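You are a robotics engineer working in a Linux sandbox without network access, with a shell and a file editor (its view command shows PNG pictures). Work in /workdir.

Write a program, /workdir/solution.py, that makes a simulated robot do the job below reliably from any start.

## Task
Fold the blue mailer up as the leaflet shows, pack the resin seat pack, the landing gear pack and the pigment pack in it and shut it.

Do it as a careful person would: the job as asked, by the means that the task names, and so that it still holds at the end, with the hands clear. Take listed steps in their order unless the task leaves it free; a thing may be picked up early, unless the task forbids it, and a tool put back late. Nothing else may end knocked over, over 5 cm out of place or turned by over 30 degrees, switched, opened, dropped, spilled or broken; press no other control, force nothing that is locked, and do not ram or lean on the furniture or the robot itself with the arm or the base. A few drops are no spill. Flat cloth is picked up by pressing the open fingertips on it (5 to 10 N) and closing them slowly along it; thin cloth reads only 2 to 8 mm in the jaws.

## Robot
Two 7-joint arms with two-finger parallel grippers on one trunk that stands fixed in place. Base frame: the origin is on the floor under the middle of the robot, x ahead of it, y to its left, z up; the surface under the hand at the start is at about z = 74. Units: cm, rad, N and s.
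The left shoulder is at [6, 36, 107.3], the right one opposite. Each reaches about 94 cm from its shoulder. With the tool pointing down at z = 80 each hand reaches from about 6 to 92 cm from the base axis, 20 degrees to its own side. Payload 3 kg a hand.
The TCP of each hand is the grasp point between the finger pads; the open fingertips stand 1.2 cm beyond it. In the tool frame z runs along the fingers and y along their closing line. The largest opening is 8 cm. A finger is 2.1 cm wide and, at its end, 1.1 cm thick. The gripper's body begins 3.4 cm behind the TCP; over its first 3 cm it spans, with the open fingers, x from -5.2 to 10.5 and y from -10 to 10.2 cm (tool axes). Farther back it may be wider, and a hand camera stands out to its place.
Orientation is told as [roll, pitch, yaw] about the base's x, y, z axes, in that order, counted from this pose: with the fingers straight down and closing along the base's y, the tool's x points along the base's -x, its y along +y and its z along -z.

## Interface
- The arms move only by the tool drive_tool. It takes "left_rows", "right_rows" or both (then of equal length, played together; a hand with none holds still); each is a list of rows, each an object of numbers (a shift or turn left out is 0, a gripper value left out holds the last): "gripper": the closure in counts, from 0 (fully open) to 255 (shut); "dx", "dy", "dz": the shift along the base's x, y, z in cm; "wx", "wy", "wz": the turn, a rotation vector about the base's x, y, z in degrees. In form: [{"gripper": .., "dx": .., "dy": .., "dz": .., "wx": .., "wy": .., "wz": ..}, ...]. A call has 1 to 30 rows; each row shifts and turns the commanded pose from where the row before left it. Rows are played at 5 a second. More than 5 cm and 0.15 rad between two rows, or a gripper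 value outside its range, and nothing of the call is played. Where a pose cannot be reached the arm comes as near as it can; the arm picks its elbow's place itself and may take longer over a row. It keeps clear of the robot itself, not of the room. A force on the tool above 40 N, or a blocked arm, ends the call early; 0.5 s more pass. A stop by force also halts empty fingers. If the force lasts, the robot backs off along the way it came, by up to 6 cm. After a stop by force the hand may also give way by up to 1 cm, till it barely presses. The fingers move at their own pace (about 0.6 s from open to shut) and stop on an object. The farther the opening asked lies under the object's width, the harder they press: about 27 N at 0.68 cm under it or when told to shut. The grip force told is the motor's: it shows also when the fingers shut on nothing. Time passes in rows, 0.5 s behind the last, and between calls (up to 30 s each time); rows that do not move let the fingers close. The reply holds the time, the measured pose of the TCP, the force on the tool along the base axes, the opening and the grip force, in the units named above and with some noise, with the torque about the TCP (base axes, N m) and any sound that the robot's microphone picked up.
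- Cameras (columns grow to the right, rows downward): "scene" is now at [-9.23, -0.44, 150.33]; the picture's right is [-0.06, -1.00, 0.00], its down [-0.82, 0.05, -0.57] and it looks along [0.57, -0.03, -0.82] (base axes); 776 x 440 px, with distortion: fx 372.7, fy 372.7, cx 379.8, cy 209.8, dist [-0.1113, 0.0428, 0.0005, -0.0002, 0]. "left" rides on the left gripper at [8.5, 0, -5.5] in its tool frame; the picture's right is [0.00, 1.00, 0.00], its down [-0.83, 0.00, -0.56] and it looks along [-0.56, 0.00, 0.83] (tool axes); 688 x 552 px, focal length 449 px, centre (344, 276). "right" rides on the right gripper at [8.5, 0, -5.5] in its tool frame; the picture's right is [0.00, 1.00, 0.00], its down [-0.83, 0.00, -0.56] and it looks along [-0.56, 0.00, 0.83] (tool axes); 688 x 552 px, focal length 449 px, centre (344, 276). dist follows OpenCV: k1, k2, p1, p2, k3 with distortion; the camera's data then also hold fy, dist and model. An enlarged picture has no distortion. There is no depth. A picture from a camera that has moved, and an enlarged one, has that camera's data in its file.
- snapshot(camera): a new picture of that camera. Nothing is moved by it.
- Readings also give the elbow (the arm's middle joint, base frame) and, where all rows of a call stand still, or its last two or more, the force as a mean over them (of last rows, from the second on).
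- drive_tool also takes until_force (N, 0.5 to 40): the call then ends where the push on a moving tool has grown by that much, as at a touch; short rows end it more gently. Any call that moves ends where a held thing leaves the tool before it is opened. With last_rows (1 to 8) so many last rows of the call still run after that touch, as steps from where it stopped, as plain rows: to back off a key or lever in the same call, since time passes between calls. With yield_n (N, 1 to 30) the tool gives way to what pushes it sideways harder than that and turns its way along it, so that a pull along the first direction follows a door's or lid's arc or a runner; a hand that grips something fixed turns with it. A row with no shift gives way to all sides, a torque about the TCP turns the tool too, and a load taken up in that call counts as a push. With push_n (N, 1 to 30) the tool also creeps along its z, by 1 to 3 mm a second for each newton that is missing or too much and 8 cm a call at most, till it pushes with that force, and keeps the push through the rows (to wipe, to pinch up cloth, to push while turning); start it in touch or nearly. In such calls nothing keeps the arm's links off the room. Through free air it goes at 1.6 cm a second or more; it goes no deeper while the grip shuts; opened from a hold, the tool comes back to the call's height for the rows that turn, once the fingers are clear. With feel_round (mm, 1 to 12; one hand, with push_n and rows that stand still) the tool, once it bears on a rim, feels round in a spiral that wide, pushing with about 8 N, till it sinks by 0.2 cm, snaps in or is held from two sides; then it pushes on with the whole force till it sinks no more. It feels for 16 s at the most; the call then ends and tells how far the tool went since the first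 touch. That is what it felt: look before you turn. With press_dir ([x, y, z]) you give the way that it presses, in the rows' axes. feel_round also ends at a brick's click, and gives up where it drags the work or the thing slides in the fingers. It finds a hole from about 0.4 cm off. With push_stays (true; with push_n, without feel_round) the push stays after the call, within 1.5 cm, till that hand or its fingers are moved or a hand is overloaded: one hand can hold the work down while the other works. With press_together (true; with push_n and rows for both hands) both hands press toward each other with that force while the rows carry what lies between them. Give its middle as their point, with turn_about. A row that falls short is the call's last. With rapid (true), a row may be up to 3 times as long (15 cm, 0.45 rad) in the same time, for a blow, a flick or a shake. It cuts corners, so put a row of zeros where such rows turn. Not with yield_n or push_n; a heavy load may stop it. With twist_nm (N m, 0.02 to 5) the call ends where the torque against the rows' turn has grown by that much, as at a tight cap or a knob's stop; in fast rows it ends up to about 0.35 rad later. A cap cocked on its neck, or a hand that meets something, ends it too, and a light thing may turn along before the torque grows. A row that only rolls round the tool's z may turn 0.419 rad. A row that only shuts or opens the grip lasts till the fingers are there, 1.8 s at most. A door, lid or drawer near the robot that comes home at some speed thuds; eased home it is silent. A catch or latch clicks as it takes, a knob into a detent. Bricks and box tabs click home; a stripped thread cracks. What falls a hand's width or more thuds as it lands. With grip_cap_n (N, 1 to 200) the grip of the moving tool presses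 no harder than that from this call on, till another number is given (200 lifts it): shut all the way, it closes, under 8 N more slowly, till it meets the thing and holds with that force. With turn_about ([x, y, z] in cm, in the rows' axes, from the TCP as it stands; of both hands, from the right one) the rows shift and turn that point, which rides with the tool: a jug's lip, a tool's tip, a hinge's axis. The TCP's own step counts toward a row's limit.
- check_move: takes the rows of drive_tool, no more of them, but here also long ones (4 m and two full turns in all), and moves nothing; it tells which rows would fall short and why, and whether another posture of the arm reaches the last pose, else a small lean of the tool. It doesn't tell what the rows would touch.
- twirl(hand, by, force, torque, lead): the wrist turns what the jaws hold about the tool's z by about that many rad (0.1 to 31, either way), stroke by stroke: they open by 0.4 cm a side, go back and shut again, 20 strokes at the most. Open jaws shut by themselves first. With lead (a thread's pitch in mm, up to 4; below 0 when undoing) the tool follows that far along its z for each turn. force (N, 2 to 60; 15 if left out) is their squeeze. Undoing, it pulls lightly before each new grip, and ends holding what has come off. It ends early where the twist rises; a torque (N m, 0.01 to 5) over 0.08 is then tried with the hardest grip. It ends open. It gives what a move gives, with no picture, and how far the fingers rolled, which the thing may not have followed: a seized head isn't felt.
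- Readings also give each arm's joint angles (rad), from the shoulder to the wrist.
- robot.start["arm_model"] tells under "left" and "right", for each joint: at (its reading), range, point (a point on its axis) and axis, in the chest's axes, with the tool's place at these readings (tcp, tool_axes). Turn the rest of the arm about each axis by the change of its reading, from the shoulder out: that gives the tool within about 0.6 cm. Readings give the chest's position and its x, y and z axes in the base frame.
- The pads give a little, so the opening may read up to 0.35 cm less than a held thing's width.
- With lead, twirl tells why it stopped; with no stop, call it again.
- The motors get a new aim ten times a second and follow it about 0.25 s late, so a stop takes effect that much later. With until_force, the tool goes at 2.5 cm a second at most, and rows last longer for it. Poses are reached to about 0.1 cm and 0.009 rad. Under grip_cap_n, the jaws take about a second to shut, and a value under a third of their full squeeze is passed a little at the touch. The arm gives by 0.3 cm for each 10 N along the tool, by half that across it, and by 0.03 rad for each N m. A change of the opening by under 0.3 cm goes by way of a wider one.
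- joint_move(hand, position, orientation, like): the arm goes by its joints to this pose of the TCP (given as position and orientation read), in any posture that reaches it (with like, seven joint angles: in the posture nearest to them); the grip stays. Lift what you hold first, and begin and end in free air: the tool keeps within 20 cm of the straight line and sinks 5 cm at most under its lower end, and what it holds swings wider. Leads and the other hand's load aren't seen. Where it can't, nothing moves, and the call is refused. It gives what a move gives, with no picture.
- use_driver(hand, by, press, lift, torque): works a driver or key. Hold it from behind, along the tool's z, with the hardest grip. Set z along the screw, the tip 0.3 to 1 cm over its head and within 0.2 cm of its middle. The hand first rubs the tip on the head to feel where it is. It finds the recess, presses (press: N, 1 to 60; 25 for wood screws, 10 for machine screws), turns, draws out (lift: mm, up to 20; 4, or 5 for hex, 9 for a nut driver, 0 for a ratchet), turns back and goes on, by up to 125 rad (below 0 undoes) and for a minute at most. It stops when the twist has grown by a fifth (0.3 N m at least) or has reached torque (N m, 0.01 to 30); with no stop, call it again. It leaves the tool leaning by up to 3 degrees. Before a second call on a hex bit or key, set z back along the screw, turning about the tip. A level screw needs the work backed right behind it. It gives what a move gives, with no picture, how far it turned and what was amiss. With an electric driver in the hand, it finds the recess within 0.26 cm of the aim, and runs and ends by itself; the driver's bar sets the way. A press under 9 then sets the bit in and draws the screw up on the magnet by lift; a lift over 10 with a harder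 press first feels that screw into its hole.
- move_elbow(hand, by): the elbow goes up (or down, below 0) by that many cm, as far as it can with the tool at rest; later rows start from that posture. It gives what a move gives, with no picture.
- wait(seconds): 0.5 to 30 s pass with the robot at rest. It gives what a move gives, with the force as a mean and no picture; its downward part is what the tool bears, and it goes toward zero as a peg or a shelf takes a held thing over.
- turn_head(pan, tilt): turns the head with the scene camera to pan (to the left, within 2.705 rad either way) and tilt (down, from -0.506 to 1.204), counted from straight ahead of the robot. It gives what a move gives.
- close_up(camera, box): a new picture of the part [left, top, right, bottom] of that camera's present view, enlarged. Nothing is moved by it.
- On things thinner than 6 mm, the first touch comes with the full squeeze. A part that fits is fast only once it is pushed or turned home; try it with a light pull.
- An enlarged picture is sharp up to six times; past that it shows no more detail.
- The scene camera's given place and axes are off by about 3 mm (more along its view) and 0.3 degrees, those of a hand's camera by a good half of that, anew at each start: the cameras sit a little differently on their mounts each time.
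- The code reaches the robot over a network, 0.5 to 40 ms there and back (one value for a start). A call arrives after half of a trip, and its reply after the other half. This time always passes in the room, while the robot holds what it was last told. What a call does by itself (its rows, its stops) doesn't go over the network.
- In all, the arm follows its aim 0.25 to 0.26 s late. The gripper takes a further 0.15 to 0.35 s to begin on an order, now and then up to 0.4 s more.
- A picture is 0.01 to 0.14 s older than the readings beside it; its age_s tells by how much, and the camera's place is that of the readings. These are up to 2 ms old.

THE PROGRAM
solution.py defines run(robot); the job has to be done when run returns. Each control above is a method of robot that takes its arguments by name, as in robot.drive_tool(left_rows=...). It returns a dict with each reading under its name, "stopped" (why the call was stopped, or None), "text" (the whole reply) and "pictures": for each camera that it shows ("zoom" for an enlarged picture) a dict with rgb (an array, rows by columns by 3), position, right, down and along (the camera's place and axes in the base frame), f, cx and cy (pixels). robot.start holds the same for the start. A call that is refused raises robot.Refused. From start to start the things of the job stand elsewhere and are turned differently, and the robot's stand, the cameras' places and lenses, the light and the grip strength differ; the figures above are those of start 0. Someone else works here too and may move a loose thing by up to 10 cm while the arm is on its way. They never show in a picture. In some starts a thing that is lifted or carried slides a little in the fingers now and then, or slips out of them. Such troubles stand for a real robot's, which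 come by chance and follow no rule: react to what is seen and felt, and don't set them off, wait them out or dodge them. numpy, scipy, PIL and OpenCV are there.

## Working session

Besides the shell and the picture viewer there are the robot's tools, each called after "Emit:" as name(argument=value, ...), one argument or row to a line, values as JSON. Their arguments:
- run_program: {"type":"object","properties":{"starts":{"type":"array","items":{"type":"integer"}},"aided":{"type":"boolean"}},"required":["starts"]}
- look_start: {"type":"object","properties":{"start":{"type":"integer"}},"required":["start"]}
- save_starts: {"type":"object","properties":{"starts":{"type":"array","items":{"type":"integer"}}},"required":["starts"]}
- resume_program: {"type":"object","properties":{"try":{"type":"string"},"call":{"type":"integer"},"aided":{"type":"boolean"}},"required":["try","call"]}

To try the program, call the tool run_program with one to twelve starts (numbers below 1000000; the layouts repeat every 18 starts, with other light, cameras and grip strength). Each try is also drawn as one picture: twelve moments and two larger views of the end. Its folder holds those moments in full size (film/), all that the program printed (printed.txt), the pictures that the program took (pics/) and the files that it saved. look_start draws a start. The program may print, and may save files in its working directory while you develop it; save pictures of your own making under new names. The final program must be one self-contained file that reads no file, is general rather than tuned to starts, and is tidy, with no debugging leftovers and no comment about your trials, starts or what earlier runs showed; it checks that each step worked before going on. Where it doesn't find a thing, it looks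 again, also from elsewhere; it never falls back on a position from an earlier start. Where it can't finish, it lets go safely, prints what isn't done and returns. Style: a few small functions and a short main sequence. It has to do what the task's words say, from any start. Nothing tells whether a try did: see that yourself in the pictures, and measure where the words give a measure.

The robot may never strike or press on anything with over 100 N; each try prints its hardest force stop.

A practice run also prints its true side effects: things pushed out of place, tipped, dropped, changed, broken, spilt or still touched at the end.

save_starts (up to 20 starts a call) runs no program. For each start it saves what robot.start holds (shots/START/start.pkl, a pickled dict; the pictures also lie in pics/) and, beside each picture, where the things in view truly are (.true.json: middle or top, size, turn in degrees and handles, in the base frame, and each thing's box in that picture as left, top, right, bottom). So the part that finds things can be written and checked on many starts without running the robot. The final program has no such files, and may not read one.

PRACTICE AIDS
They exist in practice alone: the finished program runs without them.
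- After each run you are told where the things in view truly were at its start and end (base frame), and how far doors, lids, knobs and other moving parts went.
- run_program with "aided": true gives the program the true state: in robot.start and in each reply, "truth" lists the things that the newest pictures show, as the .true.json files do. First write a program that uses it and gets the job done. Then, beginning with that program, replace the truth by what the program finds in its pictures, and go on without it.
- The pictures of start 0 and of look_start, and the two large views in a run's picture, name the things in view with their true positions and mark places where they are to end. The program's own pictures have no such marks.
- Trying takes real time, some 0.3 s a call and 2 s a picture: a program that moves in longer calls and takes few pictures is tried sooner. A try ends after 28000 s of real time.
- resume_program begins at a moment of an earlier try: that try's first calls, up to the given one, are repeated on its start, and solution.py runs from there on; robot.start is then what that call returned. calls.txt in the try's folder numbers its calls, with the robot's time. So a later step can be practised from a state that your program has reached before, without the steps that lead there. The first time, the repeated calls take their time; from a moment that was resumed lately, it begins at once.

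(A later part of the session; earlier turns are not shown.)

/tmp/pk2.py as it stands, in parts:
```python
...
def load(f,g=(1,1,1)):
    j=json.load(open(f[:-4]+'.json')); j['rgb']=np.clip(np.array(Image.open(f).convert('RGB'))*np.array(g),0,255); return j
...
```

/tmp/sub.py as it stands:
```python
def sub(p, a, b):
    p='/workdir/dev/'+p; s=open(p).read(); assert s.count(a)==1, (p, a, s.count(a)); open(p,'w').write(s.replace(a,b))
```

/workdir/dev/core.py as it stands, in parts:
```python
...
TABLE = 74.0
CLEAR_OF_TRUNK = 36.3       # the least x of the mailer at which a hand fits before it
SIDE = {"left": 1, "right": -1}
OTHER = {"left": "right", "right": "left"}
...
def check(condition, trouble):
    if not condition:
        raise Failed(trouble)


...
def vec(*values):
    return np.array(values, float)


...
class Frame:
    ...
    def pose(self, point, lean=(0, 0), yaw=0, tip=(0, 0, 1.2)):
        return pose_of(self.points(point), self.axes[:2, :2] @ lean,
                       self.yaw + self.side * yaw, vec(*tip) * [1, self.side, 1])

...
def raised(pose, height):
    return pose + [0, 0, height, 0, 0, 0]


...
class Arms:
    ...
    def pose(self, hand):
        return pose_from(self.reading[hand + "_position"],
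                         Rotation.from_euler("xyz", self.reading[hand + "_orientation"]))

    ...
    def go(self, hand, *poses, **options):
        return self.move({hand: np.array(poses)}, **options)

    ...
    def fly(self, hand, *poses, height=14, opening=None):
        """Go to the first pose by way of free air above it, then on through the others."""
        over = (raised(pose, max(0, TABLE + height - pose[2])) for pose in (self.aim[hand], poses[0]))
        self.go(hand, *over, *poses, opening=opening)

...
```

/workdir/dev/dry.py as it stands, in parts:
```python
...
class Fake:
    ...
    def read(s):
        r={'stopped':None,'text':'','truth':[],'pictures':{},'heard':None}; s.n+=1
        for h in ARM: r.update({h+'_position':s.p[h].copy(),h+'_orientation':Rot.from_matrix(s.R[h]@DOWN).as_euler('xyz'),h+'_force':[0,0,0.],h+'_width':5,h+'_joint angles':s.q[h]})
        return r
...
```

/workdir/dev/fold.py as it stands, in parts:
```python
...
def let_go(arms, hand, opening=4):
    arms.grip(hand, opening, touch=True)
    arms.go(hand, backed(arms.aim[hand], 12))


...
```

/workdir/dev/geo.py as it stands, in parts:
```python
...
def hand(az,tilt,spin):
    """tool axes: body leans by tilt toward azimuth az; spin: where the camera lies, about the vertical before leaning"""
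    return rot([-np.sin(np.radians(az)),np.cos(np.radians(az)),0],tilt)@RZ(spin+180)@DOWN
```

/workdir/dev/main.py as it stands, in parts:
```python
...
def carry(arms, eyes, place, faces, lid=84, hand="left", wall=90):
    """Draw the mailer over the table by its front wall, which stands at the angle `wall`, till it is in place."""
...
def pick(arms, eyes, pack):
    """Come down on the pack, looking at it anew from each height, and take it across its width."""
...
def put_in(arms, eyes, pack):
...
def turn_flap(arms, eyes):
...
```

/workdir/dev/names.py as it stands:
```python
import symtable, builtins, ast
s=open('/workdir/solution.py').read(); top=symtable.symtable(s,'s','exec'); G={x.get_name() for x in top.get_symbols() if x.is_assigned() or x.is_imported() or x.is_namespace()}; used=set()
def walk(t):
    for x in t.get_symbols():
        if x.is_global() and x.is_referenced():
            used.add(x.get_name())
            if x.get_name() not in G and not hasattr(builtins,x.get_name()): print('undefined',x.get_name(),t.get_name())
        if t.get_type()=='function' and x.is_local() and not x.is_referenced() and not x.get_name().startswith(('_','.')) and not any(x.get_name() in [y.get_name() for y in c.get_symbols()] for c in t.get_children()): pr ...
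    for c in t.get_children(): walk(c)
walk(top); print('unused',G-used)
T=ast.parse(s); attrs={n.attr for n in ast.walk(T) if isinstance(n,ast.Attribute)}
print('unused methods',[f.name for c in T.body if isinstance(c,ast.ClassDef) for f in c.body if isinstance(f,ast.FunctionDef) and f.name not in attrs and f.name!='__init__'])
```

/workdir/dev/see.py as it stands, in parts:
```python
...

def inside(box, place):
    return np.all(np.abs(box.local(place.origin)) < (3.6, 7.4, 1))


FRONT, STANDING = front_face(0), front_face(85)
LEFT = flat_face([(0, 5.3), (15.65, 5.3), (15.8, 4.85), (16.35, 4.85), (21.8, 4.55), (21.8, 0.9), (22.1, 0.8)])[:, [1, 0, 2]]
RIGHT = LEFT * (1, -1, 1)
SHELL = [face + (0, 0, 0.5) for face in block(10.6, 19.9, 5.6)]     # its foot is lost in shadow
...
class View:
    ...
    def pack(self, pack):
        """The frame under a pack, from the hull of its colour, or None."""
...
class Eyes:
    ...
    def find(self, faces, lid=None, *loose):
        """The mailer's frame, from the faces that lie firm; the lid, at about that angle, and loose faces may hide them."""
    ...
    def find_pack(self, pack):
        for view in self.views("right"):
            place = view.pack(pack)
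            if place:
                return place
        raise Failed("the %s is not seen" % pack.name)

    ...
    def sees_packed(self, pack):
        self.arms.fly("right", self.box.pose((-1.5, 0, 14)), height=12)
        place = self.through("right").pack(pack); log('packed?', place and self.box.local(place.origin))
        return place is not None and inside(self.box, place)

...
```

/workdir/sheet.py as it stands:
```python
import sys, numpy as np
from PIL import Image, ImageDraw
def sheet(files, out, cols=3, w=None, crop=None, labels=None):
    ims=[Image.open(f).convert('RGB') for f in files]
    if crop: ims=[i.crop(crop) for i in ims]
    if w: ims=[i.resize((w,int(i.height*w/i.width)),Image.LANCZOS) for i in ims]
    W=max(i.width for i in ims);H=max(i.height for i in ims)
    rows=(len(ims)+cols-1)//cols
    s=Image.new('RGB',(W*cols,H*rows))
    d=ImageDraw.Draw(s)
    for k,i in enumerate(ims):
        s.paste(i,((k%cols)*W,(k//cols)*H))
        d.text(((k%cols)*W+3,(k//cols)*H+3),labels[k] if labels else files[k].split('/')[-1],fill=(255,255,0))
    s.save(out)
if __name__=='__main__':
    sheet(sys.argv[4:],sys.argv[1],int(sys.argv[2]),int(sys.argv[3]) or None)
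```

View /workdir/runs/108_start106/film.png

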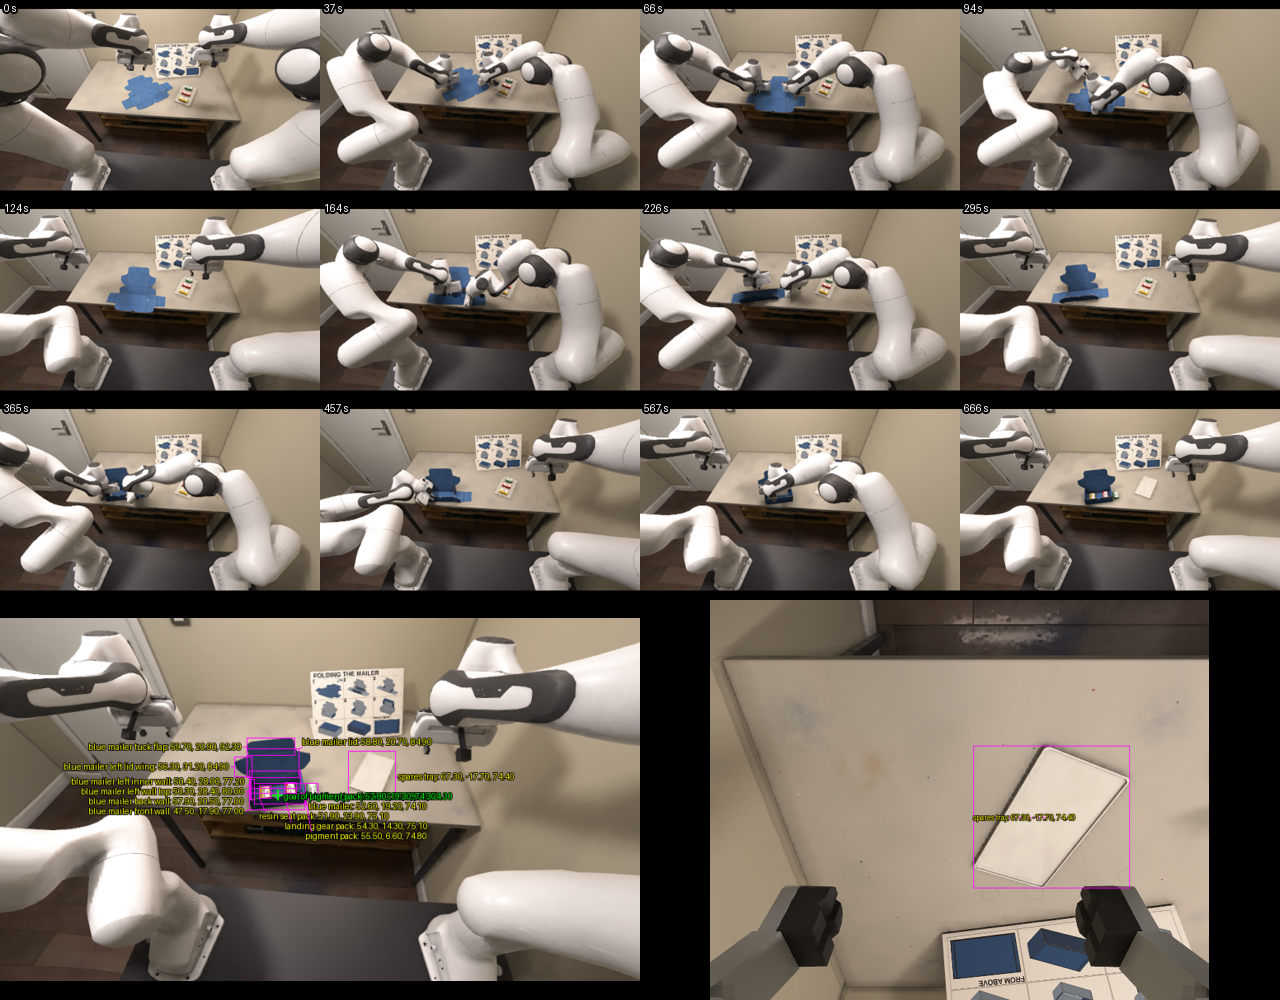

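```bash
cd /workdir; ls runs/108_start106/pics | grep png | tail -22; sed -n '225,285p' runs/108_start106/calls.txt | tr '\n' ';'; cat dev/s.py; cat dev/b.sh; cat dev/dbg.py
```

```text
275_zoom.png
277_right.png
279_right.png
288_right.png
291_zoom.png
292_zoom.png
294_right.png
296_right.png
305_right.png
308_zoom.png
309_zoom.png
311_right.png
313_right.png
324_zoom.png
325_zoom.png
328_right.png
335_zoom.png
336_zoom.png
338_right.png
345_zoom.png
346_zoom.png
348_right.png
225 529.8 s close_up;226 530.2 s close_up;227 535.6 s drive_tool;228 537.3 s drive_tool;229 540.7 s drive_tool;230 541.8 s drive_tool;231 543.3 s drive_tool;232 547.5 s drive_tool;233 549.1 s joint_move;234 549.1 s close_up;235 549.5 s close_up;236 552.7 s drive_tool;237 552.7 s snapshot;238 554.3 s drive_tool;239 554.3 s snapshot;240 556.2 s drive_tool;241 558.6 s drive_tool;242 563.1 s drive_tool;243 566.6 s drive_tool;244 568.0 s drive_tool;245 569.5 s drive_tool;246 570.8 s drive_tool;247 570.8 s snapshot;248 574.4 s drive_tool;249 576.0 s joint_move;250 576.0 s close_up;251 576.5 s close_up;252 579.6 s drive_tool;253 579.6 s snapshot;254 581.1 s drive_tool;255 581.2 s snapshot;256 583.1 s drive_tool;257 585.4 s drive_tool;258 589.4 s drive_tool;259 592.9 s drive_tool;260 594.4 s drive_tool;261 595.9 s drive_tool;262 597.3 s drive_tool;263 597.3 s snapshot;264 600.8 s drive_tool;265 602.5 s joint_move;266 602.5 s close_up;267 602.9 s close_up;268 606.5 s drive_tool;269 606.6 s snapshot;270 608.1 s drive_tool;271 608.1 s snapshot;272 610.0 s drive_tool;273 612.4 s drive_tool;274 616.6 s drive_tool;275 617.3 s drive_tool;276 618.0 s drive_tool;277 619.2 s drive_tool;278 620.3 s drive_tool;279 622.0 s drive_tool;280 625.0 s drive_tool;281 626.5 s joint_move;282 626.5 s close_up;283 626.9 s close_up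;284 630.8 s drive_tool;285 630.8 s snapshot;# contact sheet of the last run's pictures: s.py camera crop(l,t,r,b) cols width [first last]
import sys,glob; sys.path.insert(0,'/workdir')
from sheet import sheet
import os; d=sorted(glob.glob("/workdir/runs/"+os.environ.get("R","")+"*"))[-1]
a=sys.argv[1:]; f=sorted(glob.glob(d+'/pics/*_%s.png'%a[0]))
f=[x for x in f if '/000_' not in x]
if len(a)>4: f=eval('f[%s]'%a[4])
sheet(f,'/workdir/pics/s.png',int(a[2]),int(a[3]),eval(a[1]))
#!/bin/bash
# build with overrides: b.sh "python lines"
cd /workdir; cat dev/core.py dev/see.py dev/fold.py dev/lid.py dev/main.py dev/dbg.py > solution.py; echo "$1" >> solution.py; python3 -m py_compile solution.py


LOG = open('log.txt', 'w')
np.set_printoptions(precision=2, suppress=True, linewidth=200)
TRUTH = {}; QUIET = [False]
NCALL = [0]
_call = Arms.call
def _counted(self, name, **k):
    NCALL[0] += 1
    r = _call(self, name, **k)
    for t in r.get('truth') or []: TRUTH[t['name']] = t
    if r.get('heard'): log('HEARD', r['heard'])
    return r
Arms.call = _counted
def log(*a): print(NCALL[0], *a, file=LOG, flush=True)
SHORT = {'front wall':'F','back wall':'B','lid':'lid','outer wall':'o','wall top':'t','inner wall':'i','front ear':'fe','back ear':'be','lid wing':'w','tuck flap':'flap'}
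def angles(names=None):
    out = []
    for k, t in TRUTH.items():
        if 'now' in t and (names is None or k in names) and abs(t['now']) > 1.5 and not -14 < t['now'] < -10:
            k = k.replace('blue mailer ', ''); s = ''
            for p in ('left ', 'right '):
                if k.startswith(p): s = p[0].upper(); k = k[len(p):]
            out.append('%s%s=%d' % (s, SHORT.get(k, k), round(t['now'])))
    return ' '.join(sorted(o for o in out if not (QUIET[0] and o[:2] in ('Lb','Lf','Li','Lo','Rb','Rf','Ri','Ro') and 84 < float(o.split('=')[1]) < 98)))
def show(arms, tag, cam='scene'):
    if not SHOW[0]: return log(tag, 'FL', arms.force('left').round(0), 'FR', arms.force('right').round(0), 'w %.2f %.2f' % (arms.width('left'), arms.width('right')), *tight(arms))
    r = arms.call('snapshot', camera=cam); m = TRUTH.get('blue mailer')
    seen = [t['name'] for t in r.get('truth') or []]
    if 'blue mailer back wall' not in seen:
        for c in ('right', 'left'):
            seen += [t['name'] for t in arms.call('snapshot', camera=c).get('truth') or []]
            if 'blue mailer back wall' in seen: break
    log(tag, '|', angles(seen), '|', *((m['centre'], m['yaw'], m['tilt']) if 'blue mailer' in seen else ()), 'FL', arms.force('left').round(0), 'FR', arms.force('right').round(0), 'w %.2f %.2f' % (arms.width('left'), arms.width('right')), *tight(arms))
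def tight(arms):
    lo, hi = np.array([-2.86, -1.73, -2.86, 0.1, -2.86, -0.58, -3.65]), np.array([2.86, 1.73, 2.86, 3.04, 2.86, 3.12, 2.08]); out = []
    for h in SIDE:
        q = np.array(arms.reading[h + '_joint angles']); lo, hi = np.array(RANGE[h]).T; m = np.minimum(q - lo, hi - q)
        if m.min() < .25: out.append('%s j%d %.2f' % (h[0].upper(), m.argmin() + 1, m.min()))
        if abs(q[5]) < .12: out.append(h[0].upper() + 'sing')
    out.append('e%d' % arms.reading['left_elbow'][1])
    if arms.reading['right_elbow'][1] < -42: out.append('Relbow %.0f' % arms.reading['right_elbow'][1])
    return out
RANGE = {'left': [[-2.86, 2.86], [-1.73, 1.73], [-2.86, 2.86], [0.1, 3.04], [-2.86, 2.86], [-0.58, 3.12], [-3.65, 2.08]], 'right': [[-2.86, 2.86], [-1.73, 1.73], [-2.86, 2.86], [0.1, 3.04], [-2.86, 2.86], [-0.58, 3.12], [-3.65, 2.08]]}
SHOW = [True]; HALT = [True]; FIRST, LAST, STATE = 0, 99, None
class Halt(BaseException): pass
def halt():
    if HALT[0]: raise Halt()
def vs_truth(box):
    m = TRUTH.get('blue mailer')
    if not m: return ''
    return 'err', vec(*box.place[:2] - m['centre'][:2], (box.yaw - m['yaw'] - 90 + 90) % 180 - 90)
def vs_pack(pack, place):
    m = TRUTH.get(pack.name)
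    return m and ('err', vec(*place.place[:2] - m['centre'][:2], (place.yaw - m['yaw'] + 90) % 180 - 90))
def state(arms, eyes):
    return repr([eyes.error.round(3).tolist(), eyes.box and eyes.box.place.round(2).tolist(), eyes.edge and round(float(eyes.edge), 2), eyes.window]) if SHOW[0] else ''
def pick_steps(arms, eyes, steps):
    if STATE:
        e, b, eyes.edge, eyes.window = STATE
        eyes.error, eyes.box = vec(*e), Frame(*b)
    return steps[FIRST:LAST]
_run = run
def run(robot):
    try: _run(robot)
    except Halt: pass
```

```bash
cd /workdir; R=108_start106 python3 dev/s.py right "(0,0,688,552)" 3 400 "-6:"
```

```text
(no output)
```

View /workdir/pics/s.png

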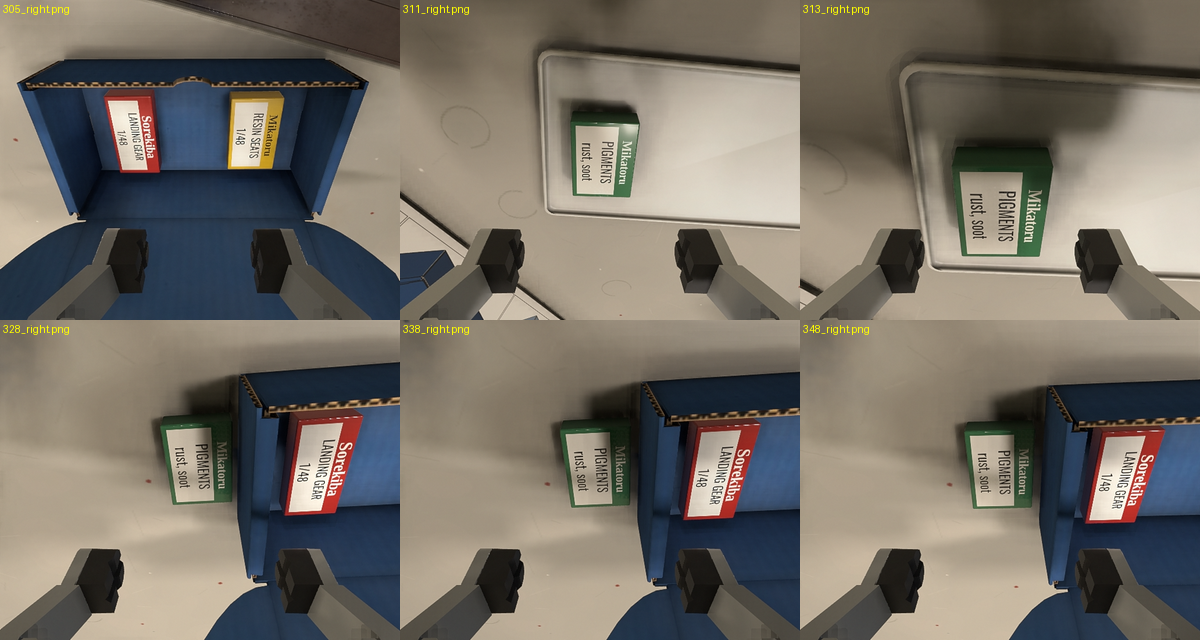

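```bash
cd /workdir; ls shots | tr '\n' ' '; cat > /tmp/a.py <<'E'
import json,glob,numpy as np
edges={0:29.6,1:44.6,2:44,3:29.6,4:48,5:46,6:39,7:29.6,8:49.6,9:39,10:44.5,11:44.5,12:34.7,13:39.3,14:39.5,15:49.6,16:44,17:40}
for L in range(18):
    T={}
    for f in glob.glob('shots/%d/**/*.true.json'%L,recursive=True):
        d=json.load(open(f))
        d=d if isinstance(d,list) else d.get('things',d)
        for t in d: T[t['name']]=t
    bx=max(49,edges[L]+8); c,s=np.cos(np.radians(14)),np.sin(np.radians(14))
    out=[]
    for n in ('resin seat pack','landing gear pack','pigment pack'):
        if n in T:
            p=np.array(T[n]['centre'][:2]); d=p-(bx,19)
            out.append('(%.0f,%.0f y%.0f | %.0f,%.0f d%.0f)'%(*p,T[n]['yaw'],d[0]*c+d[1]*s,-d[0]*s+d[1]*c,np.hypot(*d)))
    print(L,bx,*out)
E
python3 /tmp/a.py; grep -n "def pick" -A32 dev/main.py; grep -n "def put_in" -A12 dev/main.py; grep -n "def run" -A32 dev/main.py
```

```text
0 1 10 11 12 13 14 15 16 17 2 3 4 5 6 7 8 9 0 49 (46,-15 y-36 | -11,-32 d34) (42,-21 y-33 | -16,-37 d40) (38,-27 y-30 | -21,-42 d47)
1 52.6 (66,-22 y-1 | 3,-43 d43) (66,-29 y2 | 1,-50 d50) (66,-36 y5 | -0,-57 d57)
2 52 (73,-10 y-25 | 14,-33 d36) (70,-17 y-22 | 9,-39 d40) (68,-23 y-19 | 5,-45 d45)
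3 49 (44,-18 y12 | -14,-34 d37) (46,-25 y15 | -14,-42 d44) (48,-32 y18 | -14,-49 d51)
4 56 (75,-16 y-21 | 10,-38 d40) (73,-23 y-18 | 6,-44 d45) (70,-29 y-15 | 2,-50 d51)
5 54 (74,-9 y-2 | 12,-32 d35) (74,-17 y1 | 11,-39 d41) (74,-24 y4 | 9,-46 d47)
6 49 (51,-26 y133 | -9,-44 d45) (56,-21 y136 | -3,-40 d40) (61,-15 y139 | 3,-36 d36)
7 49 (49,-18 y43 | -9,-36 d38) (54,-24 y46 | -5,-43 d43) (60,-29 y49 | -1,-49 d49)
8 57.6 (60,-16 y57 | -6,-35 d35) (67,-20 y60 | -1,-40 d40) (73,-24 y63 | 4,-45 d45)
9 49 (52,-32 y144 | -9,-50 d51) (56,-26 y147 | -4,-46 d46) (60,-20 y150 | 1,-41 d41)
10 52.5 (72,-34 y-159 | 7,-56 d56) (70,-27 y-156 | 5,-49 d49) (66,-21 y-153 | 4,-42 d42)
11 52.5 (57,-34 y116 | -9,-53 d54) (63,-31 y119 | -2,-51 d51) (70,-27 y122 | 5,-49 d49)
12 49 (46,-30 y118 | -15,-47 d49) (52,-26 y121 | -8,-45 d45) (58,-22 y124 | -1,-42 d42)
13 49 (52,-32 y169 | -10,-51 d51) (53,-25 y172 | -7,-44 d44) (54,-18 y175 | -4,-37 d37)
14 49 (53,-34 y155 | -9,-52 d53) (56,-27 y158 | -4,-47 d47) (59,-21 y161 | -0,-41 d41)
15 57.6 (56,-25 y94 | -12,-42 d44) (64,-24 y97 | -5,-43 d43) (71,-23 y100 | 2,-44 d44)
16 52 (61,-15 y65 | 0,-35 d35) (67,-18 y68 | 6,-39 d40) (74,-20 y71 | 12,-44 d45)
17 49 (60,-30 y139 | -1,-50 d50) (64,-24 y142 | 4,-46 d46) (69,-19 y145 | 10,-41 d42)
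38:def pick(arms, eyes, pack):
39-    """Come down on the pack, looking at it anew from each height, and take it across its width."""
40-    place, height = eyes.find_pack(pack), 9
41-    for _ in range(8):
42-        arms.fly("right", place.pose((-1.1, 0, height)), opening=pack.width + 2, height=height + 1.2)
43-        place, before = eyes.through("right").pack(pack) or eyes.find_pack(pack), place; log('pack', height, place.place, before.place, vs_pack(pack, place))
44-        steady = np.linalg.norm(place.origin - before.origin) < 1.5
45-        if steady and height < 9:
46-            break
47-        height = 3.5 if steady else 9
48-    else:
49-        raise Failed("the %s is not seen steadily" % pack.name)
50-    arms.go("right", place.pose((-1.1, 0, 2.7)), place.pose((-1.1, 0, 0.85)), step=0.5, until_force=10)
51-    arms.pinch("right", "the " + pack.name, pack.width - 0.6, pack.width + 0.4, grip_cap_n=25); show(arms, 'picked')
52-
53-
54-def stow(arms, box, pack):
55-    """Lay the held pack into its place, leaning the hand away from the nearer side wall."""
56-    def at(height):
57-        return box.pose((-0.7, pack.place, height), (0, -2.5 * pack.place))
58-
59-    arms.fly("right", box.pose((-1.5, -24, 9.5)), at(9.5), height=9.5); show(arms, 'over box')
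60-    check(arms.width("right") > pack.width - 1, "the %s slipped out" % pack.name)
61-    arms.go("right", at(2.1), step=0.8, until_force=10); show(arms, 'in box')
62-    arms.grip("right", pack.width + 0.6, still=2, touch=True)
63-    arms.go("right", at(9.5), step=1.5); show(arms, 'stowed')
64-
65-
66-# ---------------------------------------------------------------- the job's steps
67-
68-def bring_to_edge(arms, eyes):
69-    goal = Frame(max(eyes.edge + 6, CLEAR_OF_TRUNK), 21, 0)
70-    for _ in range(8):
138:def put_in(arms, eyes, pack):
139-    box = carry(arms, eyes, (49, 19, 14), SHELL)
140-    place = eyes.view.pack(pack)
141-    if place and not inside(box, place) or not eyes.sees_packed(pack):
142-        pick(arms, eyes, pack)
143-        stow(arms, box, pack)
144-        check(eyes.sees_packed(pack), "the %s is not in the mailer" % pack.name)
145-
146-
147-def turn_flap(arms, eyes):
148-    box = eyes.find(SHELL, 84)
149-    hold_front(arms, box, "right", 90, 5.7, 4.4, 41)
150-    fold_flap(arms, box)
204:def run(robot):
205-    arms = Arms(robot)
206-    eyes = Eyes(arms)
207-    steps = [("find the mailer", lambda arms, eyes: eyes.begin()),
208-             ("raise the lid", start_lid),
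209-             ("fold the front wall", stand_front),
210-             ("fold the back wall", stand_back),
211-             ("form the left side", form_left),
212-             ("form the right side", form_right),
213-             *(("pack the " + pack.name, put_in, pack) for pack in PACKS),
214-             ("fold the flap", turn_flap),
215-             ("fold the left wing", turn_left_wing),
216-             ("fold the right wing", turn_right_wing),
217-             ("shut the lid", shut)]; steps = pick_steps(arms, eyes, steps)
218-    for done, (name, *step) in enumerate(steps):
219-        log('STEP', name, state(arms, eyes))
220-        if not attempt(arms, eyes, *step):
221-            print("Not done:", ", ".join(name for name, *_ in steps[done:]))
222-            with suppress(Failed, robot.Refused):
223-                arms.clear()
224-            return
225-    print("The mailer is folded, packed and shut.")
```

```bash
cd /workdir; cat > /tmp/e.py <<'E'
exec(open('/tmp/sub.py').read())
sub('main.py','''    box = carry(arms, eyes, (49, 19, 14), SHELL)
    place = eyes.view.pack(pack)
    if place and not inside(box, place) or not eyes.sees_packed(pack):
        pick(arms, eyes, pack)
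''','''    """The mailer is drawn farther to the left if the pack lies too near it for the hand."""
    box = eyes.find(SHELL, 84)
    place = eyes.view.pack(pack)
    if place and not inside(box, place) or not eyes.sees_packed(pack):
        room = (place or eyes.find_pack(pack)).origin[1] + HAND_ROOM + 3
        box = carry(arms, eyes, (49, np.clip(room, 19, 34), 14), SHELL)
        pick(arms, eyes, pack)
''')
sub('main.py','''    for _ in range(8):
        arms.fly("right", place.pose((-1.1, 0, height))''','''    for _ in range(8):
        check(np.linalg.norm(place.origin - eyes.box.origin) > HAND_ROOM, "the %s lies too near the mailer" % pack.name)
        arms.fly("right", place.pose((-1.1, 0, height))''')
sub('main.py','''def turn_flap(arms, eyes):
    box = eyes.find(SHELL, 84)''','''def turn_flap(arms, eyes):
    box = carry(arms, eyes, (49, 19, 14), SHELL)''')
sub('core.py','''SIDE = {''','''HAND_ROOM = 21              # the least distance from the mailer's middle at which a hand reaches down to the table
SIDE = {''')
E
python3 /tmp/e.py; grep -n "STEP" runs/1*/log.txt | tail -3; python3 - <<'E'
import json
print(json.load(open('/workdir/runs/108_start106/pics/000_scene.json')))
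E
cat /tmp/l.sh
```

```text
runs/105_start35/log.txt:1:0 STEP fold the front wall [[0.301, 0.244, -0.402, -0.007, -0.03, -0.056], [45.39, 21.02, -1.58], 39.5, [195, 104, 564, 315]]
runs/106_start35/log.txt:1:0 STEP fold the front wall [[0.301, 0.244, -0.402, -0.007, -0.03, -0.056], [45.39, 21.02, -1.58], 39.5, [195, 104, 564, 315]]
runs/106_start35/log.txt:10:26 STEP fold the back wall [[0.301, 0.244, -0.402, -0.007, -0.03, -0.056], [48.28, 22.04, 11.75], 39.5, [195, 104, 564, 315]]
{'position': [-8.41, 0.61, 151.47], 'right': [0.0776, -0.997, 0.0], 'down': [-0.7239, -0.0564, -0.6876], 'along': [0.6855, 0.0534, -0.7261], 'f': 319.2, 'cx': 379.8, 'cy': 209.8, 'fy': 319.2, 'dist': [-0.1113, 0.0428, 0.0005, -0.0002, 0], 'model': 'radial', 'age_s': 0.037}
#!/bin/bash
cd /workdir; for d in $(ls -d runs/*|tail -${1:-1}); do echo "== $d"; cat $d/log.txt | sed 's/Lt=8. //;s/Rt=8. //;s/, 74\.[12]\]/]/;s/\. /,/g;s/  */ /g;s/\.\]/]/g;s/-0\([],]\)/0\1/g;s/, /,/g;s/\[ /[/g;s/array//;s/\(STEP [a-z ]*\)\[.*/\1/;s/[LR][bf]e=\(89\|90\) //g;s/[LR]o=90 //g;s/F[LR] \[-\?[01],-\?[01],-\?[01]\] //g' | cut -c1-170; done
```

```bash
cd /workdir; cat > /tmp/e.py <<'E'
exec(open('/tmp/sub.py').read())
sub('main.py','''    if place and not inside(box, place) or not eyes.sees_packed(pack):''','''    if place and apart(box, place) or not eyes.sees_packed(pack):''')
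sub('main.py','''check(np.linalg.norm(place.origin - eyes.box.origin) > HAND_ROOM, "the''','''check(apart(eyes.box, place), "the''')
import re
for f in ('core.py','see.py'):
    s=open('dev/'+f).read()
    if 'def inside' in s:
        s=s.replace('''< (3.6, 7.4, 1))
''','''< (3.6, 7.4, 1))


def apart(box, place):
    return np.linalg.norm(place.origin - box.origin) > HAND_ROOM
''')
        open('dev/'+f,'w').write(s); print('ok',f)
E
python3 /tmp/e.py; grep -n "def apart" -B4 -A3 dev/*.py
dev/b.sh "HALT[0]=False; SHOW[0]=False; FIRST,LAST,STATE=8,99,[[0,0,0,0,0,0],[52.5,19,14],44.5,[201,107,558,311]]"; python3 dev/names.py
```

```text
ok see.py
dev/see.py-42-def inside(box, place):
dev/see.py-43-    return np.all(np.abs(box.local(place.origin)) < (3.6, 7.4, 1))
dev/see.py-44-
dev/see.py-45-
dev/see.py:46:def apart(box, place):
dev/see.py-47-    return np.linalg.norm(place.origin - box.origin) > HAND_ROOM
dev/see.py-48-
dev/see.py-49-
unused local points search
unused local self calibration_poses
unused local box fold_back_ear
unused local frame tips
unused local gap tips
unused local height tips
unused local places play
unused local arms lambda
unused local arms state
unused local arms pick_steps
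unused set()
unused methods []
```

Emit:
resume_program(
  try="108_start106",
  call=279,
)

```text
start 106: the program ran to its end; ended at 987 s after 170 calls; force stops 0; side effects: none; picture: runs/109_start106/film.png
truly, at the start (base frame, cm): blue mailer middle [64.8, 13.0, 74.1], turned -53.0 degrees; resin seat pack middle [60.7, -15.0, 75.2], turned 65.0 degrees; blue mailer inside top [65.1, 13.3, 74.3], turned -53.0 degrees; landing gear pack middle [67.3, -17.7, 75.2], turned 68.0 degrees; pigment pack middle [74.0, -20.4, 75.2], turned 71.0 degrees; blue mailer left front ear middle [51.4, 17.7, 74.1], turned to -0.0 degrees (shut 90.0, open 0.0); spares tray middle [67.3, -17.7, 74.4], turned 68.0 degrees; blue mailer left outer wall middle [57.1, 23.3, 74.1], turned to -0.0 degrees (shut 90.0, open 0.0); blue mailer left wall top middle [55.2, 25.9, 74.1], turned to -0.0 degrees (shut 90.0, open 0.0); blue mailer front wall middle [58.3, 8.3, 74.1], turned to 0.0 degrees (shut 90.0, open 0.0); blue mailer left inner wall middle [53.3, 28.4, 74.1], turned to -0.0 degrees (shut 90.0, open 0.0); blue mailer left back ear middle [64.1, 27.2, 74.1], turned to 0.0 degrees (shut 90.0, open 0.0); blue mailer back wall middle [71.2, 17.9, 74.1], turned to -0.0 degrees (shut 90.0, open 0.0); blue mailer right front ear middle [65.4, -1.1, 74.1], turned to -0.0 degrees (shut 90.0, open 0.0); blue mailer left lid wing middle [71.1, 31.3, 74.1], turned to 0.0 degrees (shut 90.0, open 0.0); blue mailer right outer wall middle [72.4, 2.8, 74.1], turned to -0.0 degrees (shut 90.0, open 0.0)
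truly, at the end (base frame, cm): blue mailer middle [52.9, 29.6, 74.1], turned -96.0 degrees; blue mailer left wall top middle [53.9, 39.1, 80.0], turned to 85.1 degrees (shut 90.0, open 0.0); blue mailer left outer wall middle [53.9, 39.4, 77.1], turned to 89.5 degrees (shut 90.0, open 0.0); blue mailer left inner wall middle [53.8, 38.7, 77.2], turned to 94.2 degrees (shut 90.0, open 0.0); blue mailer lid middle [52.9, 29.6, 79.7], turned to 91.3 degrees (shut 90.0, open 0.0); blue mailer front wall middle [47.7, 30.1, 77.0], turned to 89.0 degrees (shut 90.0, open 0.0); blue mailer tuck flap middle [48.0, 30.1, 76.9], turned to 88.2 degrees (shut 90.0, open 0.0); blue mailer back wall middle [57.9, 29.0, 77.1], turned to 91.3 degrees (shut 90.0, open 0.0); spares tray middle [67.3, -17.7, 74.4], turned 68.0 degrees; blue mailer right wall top middle [51.8, 20.1, 80.0], turned to 75.0 degrees (shut 90.0, open 0.0); blue mailer right lid wing middle [52.0, 21.1, 77.6], turned to 94.1 degrees (shut 90.0, open 0.0); blue mailer right inner wall middle [51.9, 20.5, 77.3], turned to 104.1 degrees (shut 90.0, open 0.0); blue mailer right outer wall middle [51.8, 19.8, 77.1], turned to 89.7 degrees (shut 90.0, open 0.0)
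truly, parts that move: blue mailer left front ear turns from 90 (shut) to 0 (open) degrees: -0 at the start, -27.9 to 172.1 on the way, 89.5 at the end; blue mailer left outer wall turns from 90 (shut) to 0 (open) degrees: -0 at the start, -0.1 to 90.4 on the way, 89.5 at the end; blue mailer left wall top turns from 90 (shut) to 0 (open) degrees: -0 at the start, -0.2 to 93 on the way, 85.1 at the end; blue mailer front wall turns from 90 (shut) to 0 (open) degrees: 0 at the start, -7.9 to 146.9 on the way, 89 at the end; blue mailer left inner wall turns from 90 (shut) to 0 (open) degrees: -0 at the start, -0.1 to 108.5 on the way, 94.2 at the end; blue mailer left back ear turns from 90 (shut) to 0 (open) degrees: 0 at the start, -24.6 to 172 on the way, 89.5 at the end; blue mailer back wall turns from 90 (shut) to 0 (open) degrees: -0 at the start, -0.3 to 146.6 on the way, 91.3 at the end; blue mailer right front ear turns from 90 (shut) to 0 (open) degrees: -0 at the start, -27.9 to 172 on the way, 89.5 at the end
Trouble: the right hand fell short of its pose
The mailer is folded, packed and shut.
```

```bash
cd /workdir; /tmp/l.sh 1 | head -60
```

```text
== runs/109_start106
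0 STEP pack the pigment pack 
3 find 0 [52.93 18.57 14.25] 0.72 
5 packed? None
8 find 0 [52.93 18.57 14.39] 0.72 
13 carried w 3.95 1.52 e66
16 find 0 [52.74 30.76 14.25] 0.70 
19 pack 9 [55.77 6.79 12.7 ] [56.22 6.9 12.23] None
24 pack 3.5 [56.22 6.91 12.73] [55.77 6.79 12.7 ] None
29 picked w 3.95 4.08 e55
30 over box w 3.95 4.08 e55
31 [0.58 -0.79 3.93 -0.03 -0.35 0.48] time: 696.2
left_position: [50.02,53.99,103.97]
left_orientation: [-0.002,0.0,-0.003]
left_force: [0.4,0.2,0.5]
left_ft_torque: [0.02,-0.01,0.0]
left_width: 3.95
left_gripper_force: 0.1
left_joint angles: [-2.121,0.712,1.878,2.306,-0.728,1.201,0.157]
left_elbow: [2.95,55.98,132.86]
right_position: [52.68,29.61,81.23]
right_orientation: [-0.003,-0.002,0.257]
right_force: [0.7,0.3,-0.6]
right_ft_torque: [0.0,0.03,0.03]
right_width: 4.08
right_gripper_force: 21.5
right_joint angles: [0.932,1.391,0.073,0.466,-0.08,1.286,0.712]
right_elbow: [25.01,-9.35,104.98]
right hand out of reach,approached as far as the arm can: row 5 (row 5: the arm is stretched; short by 0.7 cm and 0.0 rad)
right joints allow a turn about the tool's z of: [1.396,-4.363]
chest position: [0.0,0.02,107.29]
chest axes: [[1.0,0.0,0.0],[0.0,1.0,0.0],[0.0,0.0,1.0]]
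head pan,tilt: [0.08,0.869]
31 TROUBLE the right hand fell short of its pose
31 trouble w 3.95 4.08 e55
32 [-0.07 -0.08 3.55 -0.15 -0.1 0,] time: 697.5
left_position: [50.02,53.99,103.97]
left_orientation: [-0.002,0.0,-0.003]
left_force: [0.5,0.9,-0.7]
left_ft_torque: [0.0,0.02,0.01]
left_width: 3.95
left_gripper_force: 0.1
left_joint angles: [-2.119,0.712,1.878,2.306,-0.728,1.201,0.157]
left_elbow: [2.95,55.98,132.86]
right_position: [52.61,29.53,79.55]
right_orientation: [-0.002,-0.005,0.257]
right_force: [0.5,0.5,-0.5]
right_ft_torque: [-0.03,0.0,0.02]
right_width: 4.08
right_gripper_force: 21.2
right_joint angles: [0.937,1.45,0.065,0.401,-0.072,1.288,0.709]
right_elbow: [24.76,-9.69,102.86]
right hand out of reach,approached as far as the arm can: row 1 (row 1: the arm is stretched; short by 0.9 cm and 0.0 rad)
right joints allow a turn about the tool's z of: [1.396,-4.363]
chest position: [0.0,0.02,107.29]
chest axes: [[1.0,0.0,0.0],[0.0,1.0,0.0],[0.0,0.0,1.0]]
head pan,tilt: [0.08,0.869]
35 find 0 [52.74 30.76 14.46] 0.71 
37 packed? None
41 HEARD thud
```

View /workdir/runs/109_start106/film.png

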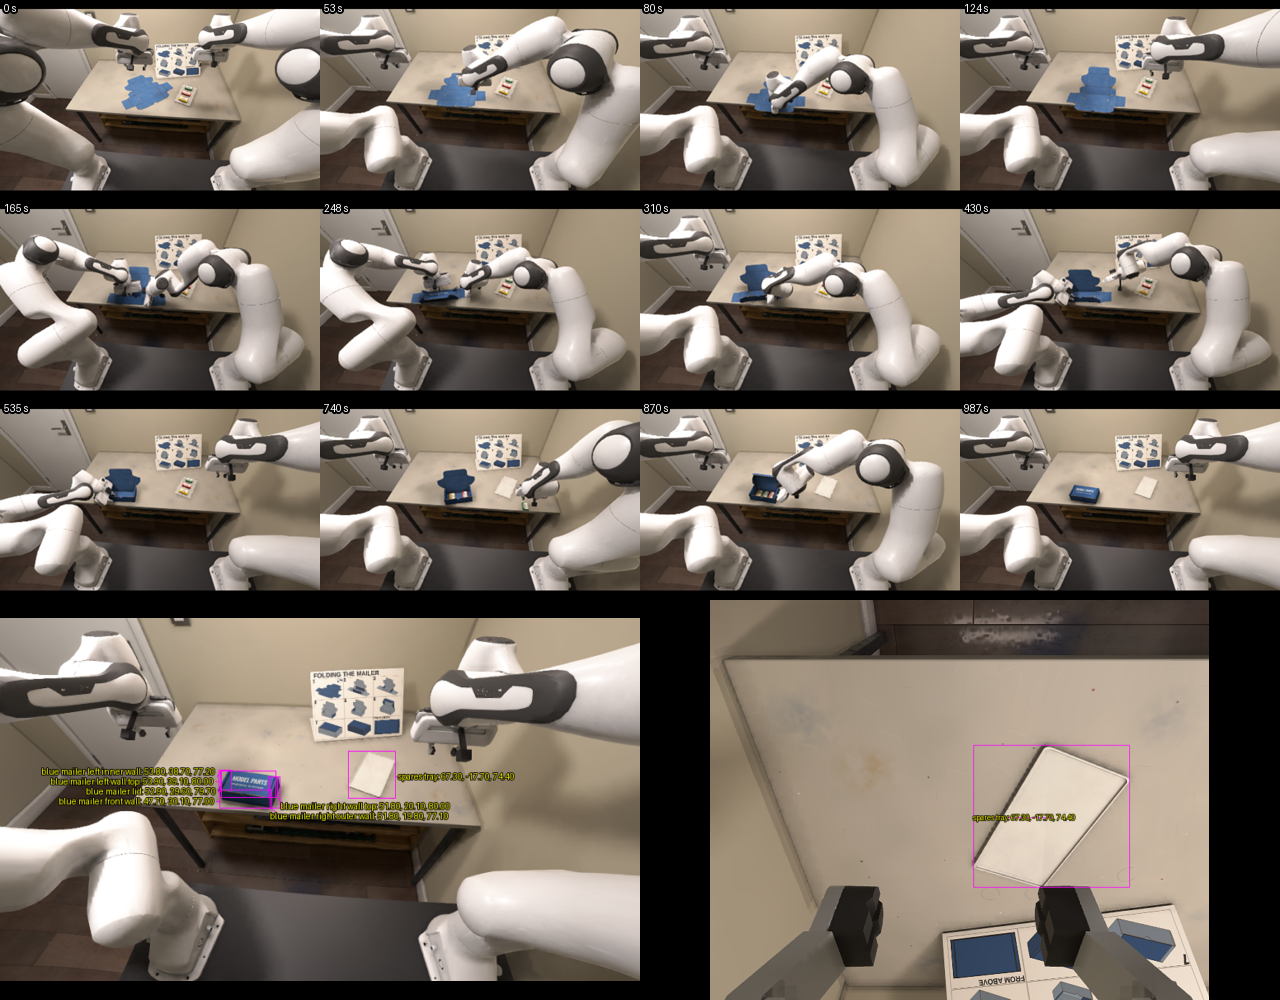

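```bash
cd /workdir; /tmp/l.sh 1 | tail -n +60 | grep -v '^left_\|^right_\|^chest\|^head' | head -50; grep -n "def move" -A48 dev/core.py | grep -n log; grep -n "def recover" -A14 dev/main.py
```

```text
41 HEARD thud
45 find 0 [52.74 30.77 14.31] 0.71 
50 carried w 3.94 8.02 e67
53 find 0 [52.82 19.28 14.2 ] 0.70 
56 pack 9 [47.81 -30.2 0.26] [48.28 -29.8 -3.04] None
58 pack 3.5 [47.64 -30.11 0.11] [47.81 -30.2 0.26] None
60 picked w 3.94 4.13 Rsing e56
61 over box w 3.94 4.13 e56
62 in box w 3.94 4.13 e56
64 stowed w 3.94 4.80 e56
66 packed? [0.84 -0.29 0,]
66 STEP fold the flap 
69 find 0 [52.83 19.26 14.2 ] 0.70 
76 over flap FR [-3,1,16] w 4.96 0.26 e53
78 flap bent FL [-2,2,11] FR [-1,0,15] w 0.23 0.26 e49
79 opened FL [0,1,8] FR [-3,-1,14] w 7.95 0.26 e49
80 palm leant FL [-2,-2,2] FR [-1,0,14] w 7.95 0.26 e49
82 flap free FR [-2,-1,16] w 7.95 0.26 e53
89 find 0 [53.16 18.66 15.16] 0.70 
89 card? (7.4,-5,18.7) [2.37 2.31 2.37]
89 STEP fold the left wing 
90 find 0 [53.16 18.66 15.19] 0.69 
95 carried w 3.96 3.95 e67
98 find 0 [53.05 29.94 -6.71] 0.80 
105 behind wing FR [-1,-1,14] w 0.00 0.27 Rsing e62
106 wing 90 FL [3,4,-2] FR [-3,-3,13] w 0.00 0.27 Rsing e63
108 wing 135 FR [-2,-4,16] w 4.20 0.27 Rsing e62
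112 wing free FR [0,-1,13] w 5.04 0.27 Rsing e63
114 STEP fold the right wing 
119 find 0 [53.43 29.73 -6.43] 0.81 
125 behind wing FL [0,-2,10] w 0.87 0.03 e57
126 wing 90 FL [-2,1,11] FR [3,-6,3] w 0.87 0.03 e57
128 wing 135 FL [0,1,12] FR [0,-2,1] w 0.90 4.24 e57
132 wing free FL [1,1,11] w 0.88 5.01 e57
135 STEP shut the lid 
140 find 0 [53.44 29.61 -6.1 ] 0.80 
141 over corner w 4.36 5.01 e51
143 stopped in row 23 (left hand): the held thing left the tool; the commanded pose is now the [-0.9 -0.4 -0.6] [-0.2 -0.2 -0.4]
145 lid 87 w 4.45 5.01 e59
151 lid pressed FL [0,2,9] FR [0,-1,-2] w 4.39 5.01 e59
152 lifted w 4.43 5.01 e59
161 lid down FL [-2,2,8] w 0.01 5.01 e60
163 lifted w 0.01 5.01 e59
166 find 0 [53.04 29.47 -6.05] 0.87 
168 shut? [0.86 0.73 -2.9 ]
23:161-                log(stopped[:90], self.force('left'), self.force('right'))
39:177-                log(miss, self.reading['text']); raise Failed("the %s hand fell short of its pose" % hand)
184:def recover(arms):
185-    """Set down a pack that is held, let go, and back out along the fingers."""
186-    if arms.width("right") > 3 and arms.reading["right_gripper_force"] > 5:
187-        arms.go("right", raised(arms.aim["right"], TABLE + 2 - arms.aim["right"][2]), touch=True, until_force=4)
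188-    for hand in SIDE:
189-        arms.grip(hand, arms.width(hand) + 1.5, touch=True, grip_cap_n=200)
190-    for hand in SIDE:
191-        if arms.aim[hand][2] < TABLE + 22:
192-            arms.go(hand, backed(arms.aim[hand], 9), step=1.5, touch=True)
193-        arms.aim[hand] = arms.pose(hand)
194-
195-
196-def attempt(arms, eyes, step, *things):
197-    for _ in range(4):
198-        try:
```

```bash
cd /workdir; cat > /tmp/e.py <<'E'
exec(open('/tmp/sub.py').read())
sub('main.py','''def put_in(arms, eyes, pack):
    """The mailer is drawn farther to the left if the pack lies too near it for the hand."""
    box = eyes.find(SHELL, 84)
    place = eyes.view.pack(pack)
    if place and apart(box, place) or not eyes.sees_packed(pack):
        room = (place or eyes.find_pack(pack)).origin[1] + HAND_ROOM + 3
        box = carry(arms, eyes, (49, np.clip(room, 19, 34), 14), SHELL)
''','''def put_in(arms, eyes, pack):
    box = carry(arms, eyes, PACKING, SHELL)
    place = eyes.view.pack(pack)
    if place and apart(box, place) or not eyes.sees_packed(pack):
        if not apart(box, place or eyes.find_pack(pack)):
            set_apart(arms, eyes, pack)
            box = carry(arms, eyes, PACKING, SHELL)
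''')
sub('main.py','''def turn_flap(arms, eyes):
    box = carry(arms, eyes, (49, 19, 14), SHELL)''','''def turn_flap(arms, eyes):
    box = carry(arms, eyes, PACKING, SHELL)''')
sub('main.py','''def stow(arms''','''def set_apart(arms, eyes, pack):
    """Draw the mailer away from a pack that lies too near it for the hand, and lay the pack farther off."""
    spot = eyes.box.pose((-1.1, -HAND_ROOM - 2, 0.9))
    carry(arms, eyes, vec(*PACKING) + (0, 13, 0), SHELL)
    pick(arms, eyes, pack)
    arms.fly("right", spot, height=3)
    let_go(arms, "right", pack.width + 1.5)


def stow(arms''')
sub('main.py','''        arms.go("right", raised(arms.aim["right"], TABLE + 2 - arms.aim["right"][2]), touch=True, until_force=4)
''','''        with suppress(Failed):
            arms.go("right", raised(arms.aim["right"], TABLE + 2 - arms.aim["right"][2]), touch=True, until_force=4)
''')
sub('core.py','''SIDE = {''','''PACKING = (49, 19, 14)      # where the right hand reaches down into the mailer: x, y and turn
SIDE = {''')
E
python3 /tmp/e.py; 
dev/b.sh "HALT[0]=False; SHOW[0]=False; FIRST,LAST,STATE=8,9,[[0,0,0,0,0,0],[52.5,19,14],44.5,[201,107,558,311]]"; python3 dev/names.py | grep -v "unused local"
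```

```text
unused set()
unused methods []
```

Emit:
resume_program(
  try="108_start106",
  call=279,
)

```text
start 106: the program ran to its end; ended at 758 s after 61 calls; force stops 0; side effects: none; picture: runs/110_start106/film.png
truly, at the start (base frame, cm): blue mailer middle [64.8, 13.0, 74.1], turned -53.0 degrees; resin seat pack middle [60.7, -15.0, 75.2], turned 65.0 degrees; blue mailer inside top [65.1, 13.3, 74.3], turned -53.0 degrees; landing gear pack middle [67.3, -17.7, 75.2], turned 68.0 degrees; pigment pack middle [74.0, -20.4, 75.2], turned 71.0 degrees; blue mailer left front ear middle [51.4, 17.7, 74.1], turned to -0.0 degrees (shut 90.0, open 0.0); spares tray middle [67.3, -17.7, 74.4], turned 68.0 degrees; blue mailer left outer wall middle [57.1, 23.3, 74.1], turned to -0.0 degrees (shut 90.0, open 0.0); blue mailer left wall top middle [55.2, 25.9, 74.1], turned to -0.0 degrees (shut 90.0, open 0.0); blue mailer front wall middle [58.3, 8.3, 74.1], turned to 0.0 degrees (shut 90.0, open 0.0); blue mailer left inner wall middle [53.3, 28.4, 74.1], turned to -0.0 degrees (shut 90.0, open 0.0); blue mailer left back ear middle [64.1, 27.2, 74.1], turned to 0.0 degrees (shut 90.0, open 0.0); blue mailer back wall middle [71.2, 17.9, 74.1], turned to -0.0 degrees (shut 90.0, open 0.0); blue mailer right front ear middle [65.4, -1.1, 74.1], turned to -0.0 degrees (shut 90.0, open 0.0); blue mailer left lid wing middle [71.1, 31.3, 74.1], turned to 0.0 degrees (shut 90.0, open 0.0); blue mailer right outer wall middle [72.4, 2.8, 74.1], turned to -0.0 degrees (shut 90.0, open 0.0)
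truly, at the end (base frame, cm): blue mailer middle [52.3, 19.3, 74.1], turned -76.0 degrees; resin seat pack middle [51.7, 23.9, 75.1], turned 14.0 degrees; blue mailer inside top [52.7, 19.4, 74.3], turned -76.0 degrees; landing gear pack middle [54.2, 14.6, 75.1], turned 14.0 degrees; pigment pack middle [52.7, 18.9, 75.1], turned 14.0 degrees; blue mailer lid middle [58.6, 20.9, 84.9], turned to -0.6 degrees (shut 90.0, open 0.0); blue mailer tuck flap middle [59.4, 21.1, 92.3], turned to 1.2 degrees (shut 90.0, open 0.0); blue mailer front wall middle [47.3, 18.0, 77.0], turned to 89.6 degrees (shut 90.0, open 0.0); blue mailer right wall top middle [54.6, 10.1, 80.1], turned to 73.8 degrees (shut 90.0, open 0.0); blue mailer left wall top middle [50.0, 28.5, 80.0], turned to 86.5 degrees (shut 90.0, open 0.0); blue mailer right lid wing middle [61.2, 10.4, 84.9], turned to -1.0 degrees (shut 90.0, open 0.0); blue mailer back wall middle [57.6, 20.6, 77.0], turned to 83.3 degrees (shut 90.0, open 0.0); blue mailer left lid wing middle [55.9, 31.4, 84.9], turned to 0.4 degrees (shut 90.0, open 0.0); blue mailer right inner wall middle [54.5, 10.4, 77.3], turned to 105.2 degrees (shut 90.0, open 0.0); blue mailer left inner wall middle [50.1, 28.2, 77.2], turned to 92.8 degrees (shut 90.0, open 0.0); blue mailer right front ear middle [51.8, 9.4, 76.9], turned to 89.5 degrees (shut 90.0, open 0.0)
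truly, parts that move: blue mailer left front ear turns from 90 (shut) to 0 (open) degrees: -0 at the start, -0 to 89.5 on the way, 89.4 at the end; blue mailer left outer wall turns from 90 (shut) to 0 (open) degrees: -0 at the start, -0 to 89.5 on the way, 89.5 at the end; blue mailer left wall top turns from 90 (shut) to 0 (open) degrees: -0 at the start, -0 to 86.6 on the way, 86.5 at the end; blue mailer front wall turns from 90 (shut) to 0 (open) degrees: 0 at the start, 0 to 90.1 on the way, 89.6 at the end; blue mailer left inner wall turns from 90 (shut) to 0 (open) degrees: -0 at the start, -0 to 92.8 on the way, 92.8 at the end; blue mailer left back ear turns from 90 (shut) to 0 (open) degrees: 0 at the start, 0 to 89.7 on the way, 89.6 at the end; blue mailer back wall turns from 90 (shut) to 0 (open) degrees: -0 at the start, -0 to 83.3 on the way, 83.3 at the end; blue mailer right front ear turns from 90 (shut) to 0 (open) degrees: -0 at the start, -0 to 89.5 on the way, 89.5 at the end
The mailer is folded, packed and shut.
```

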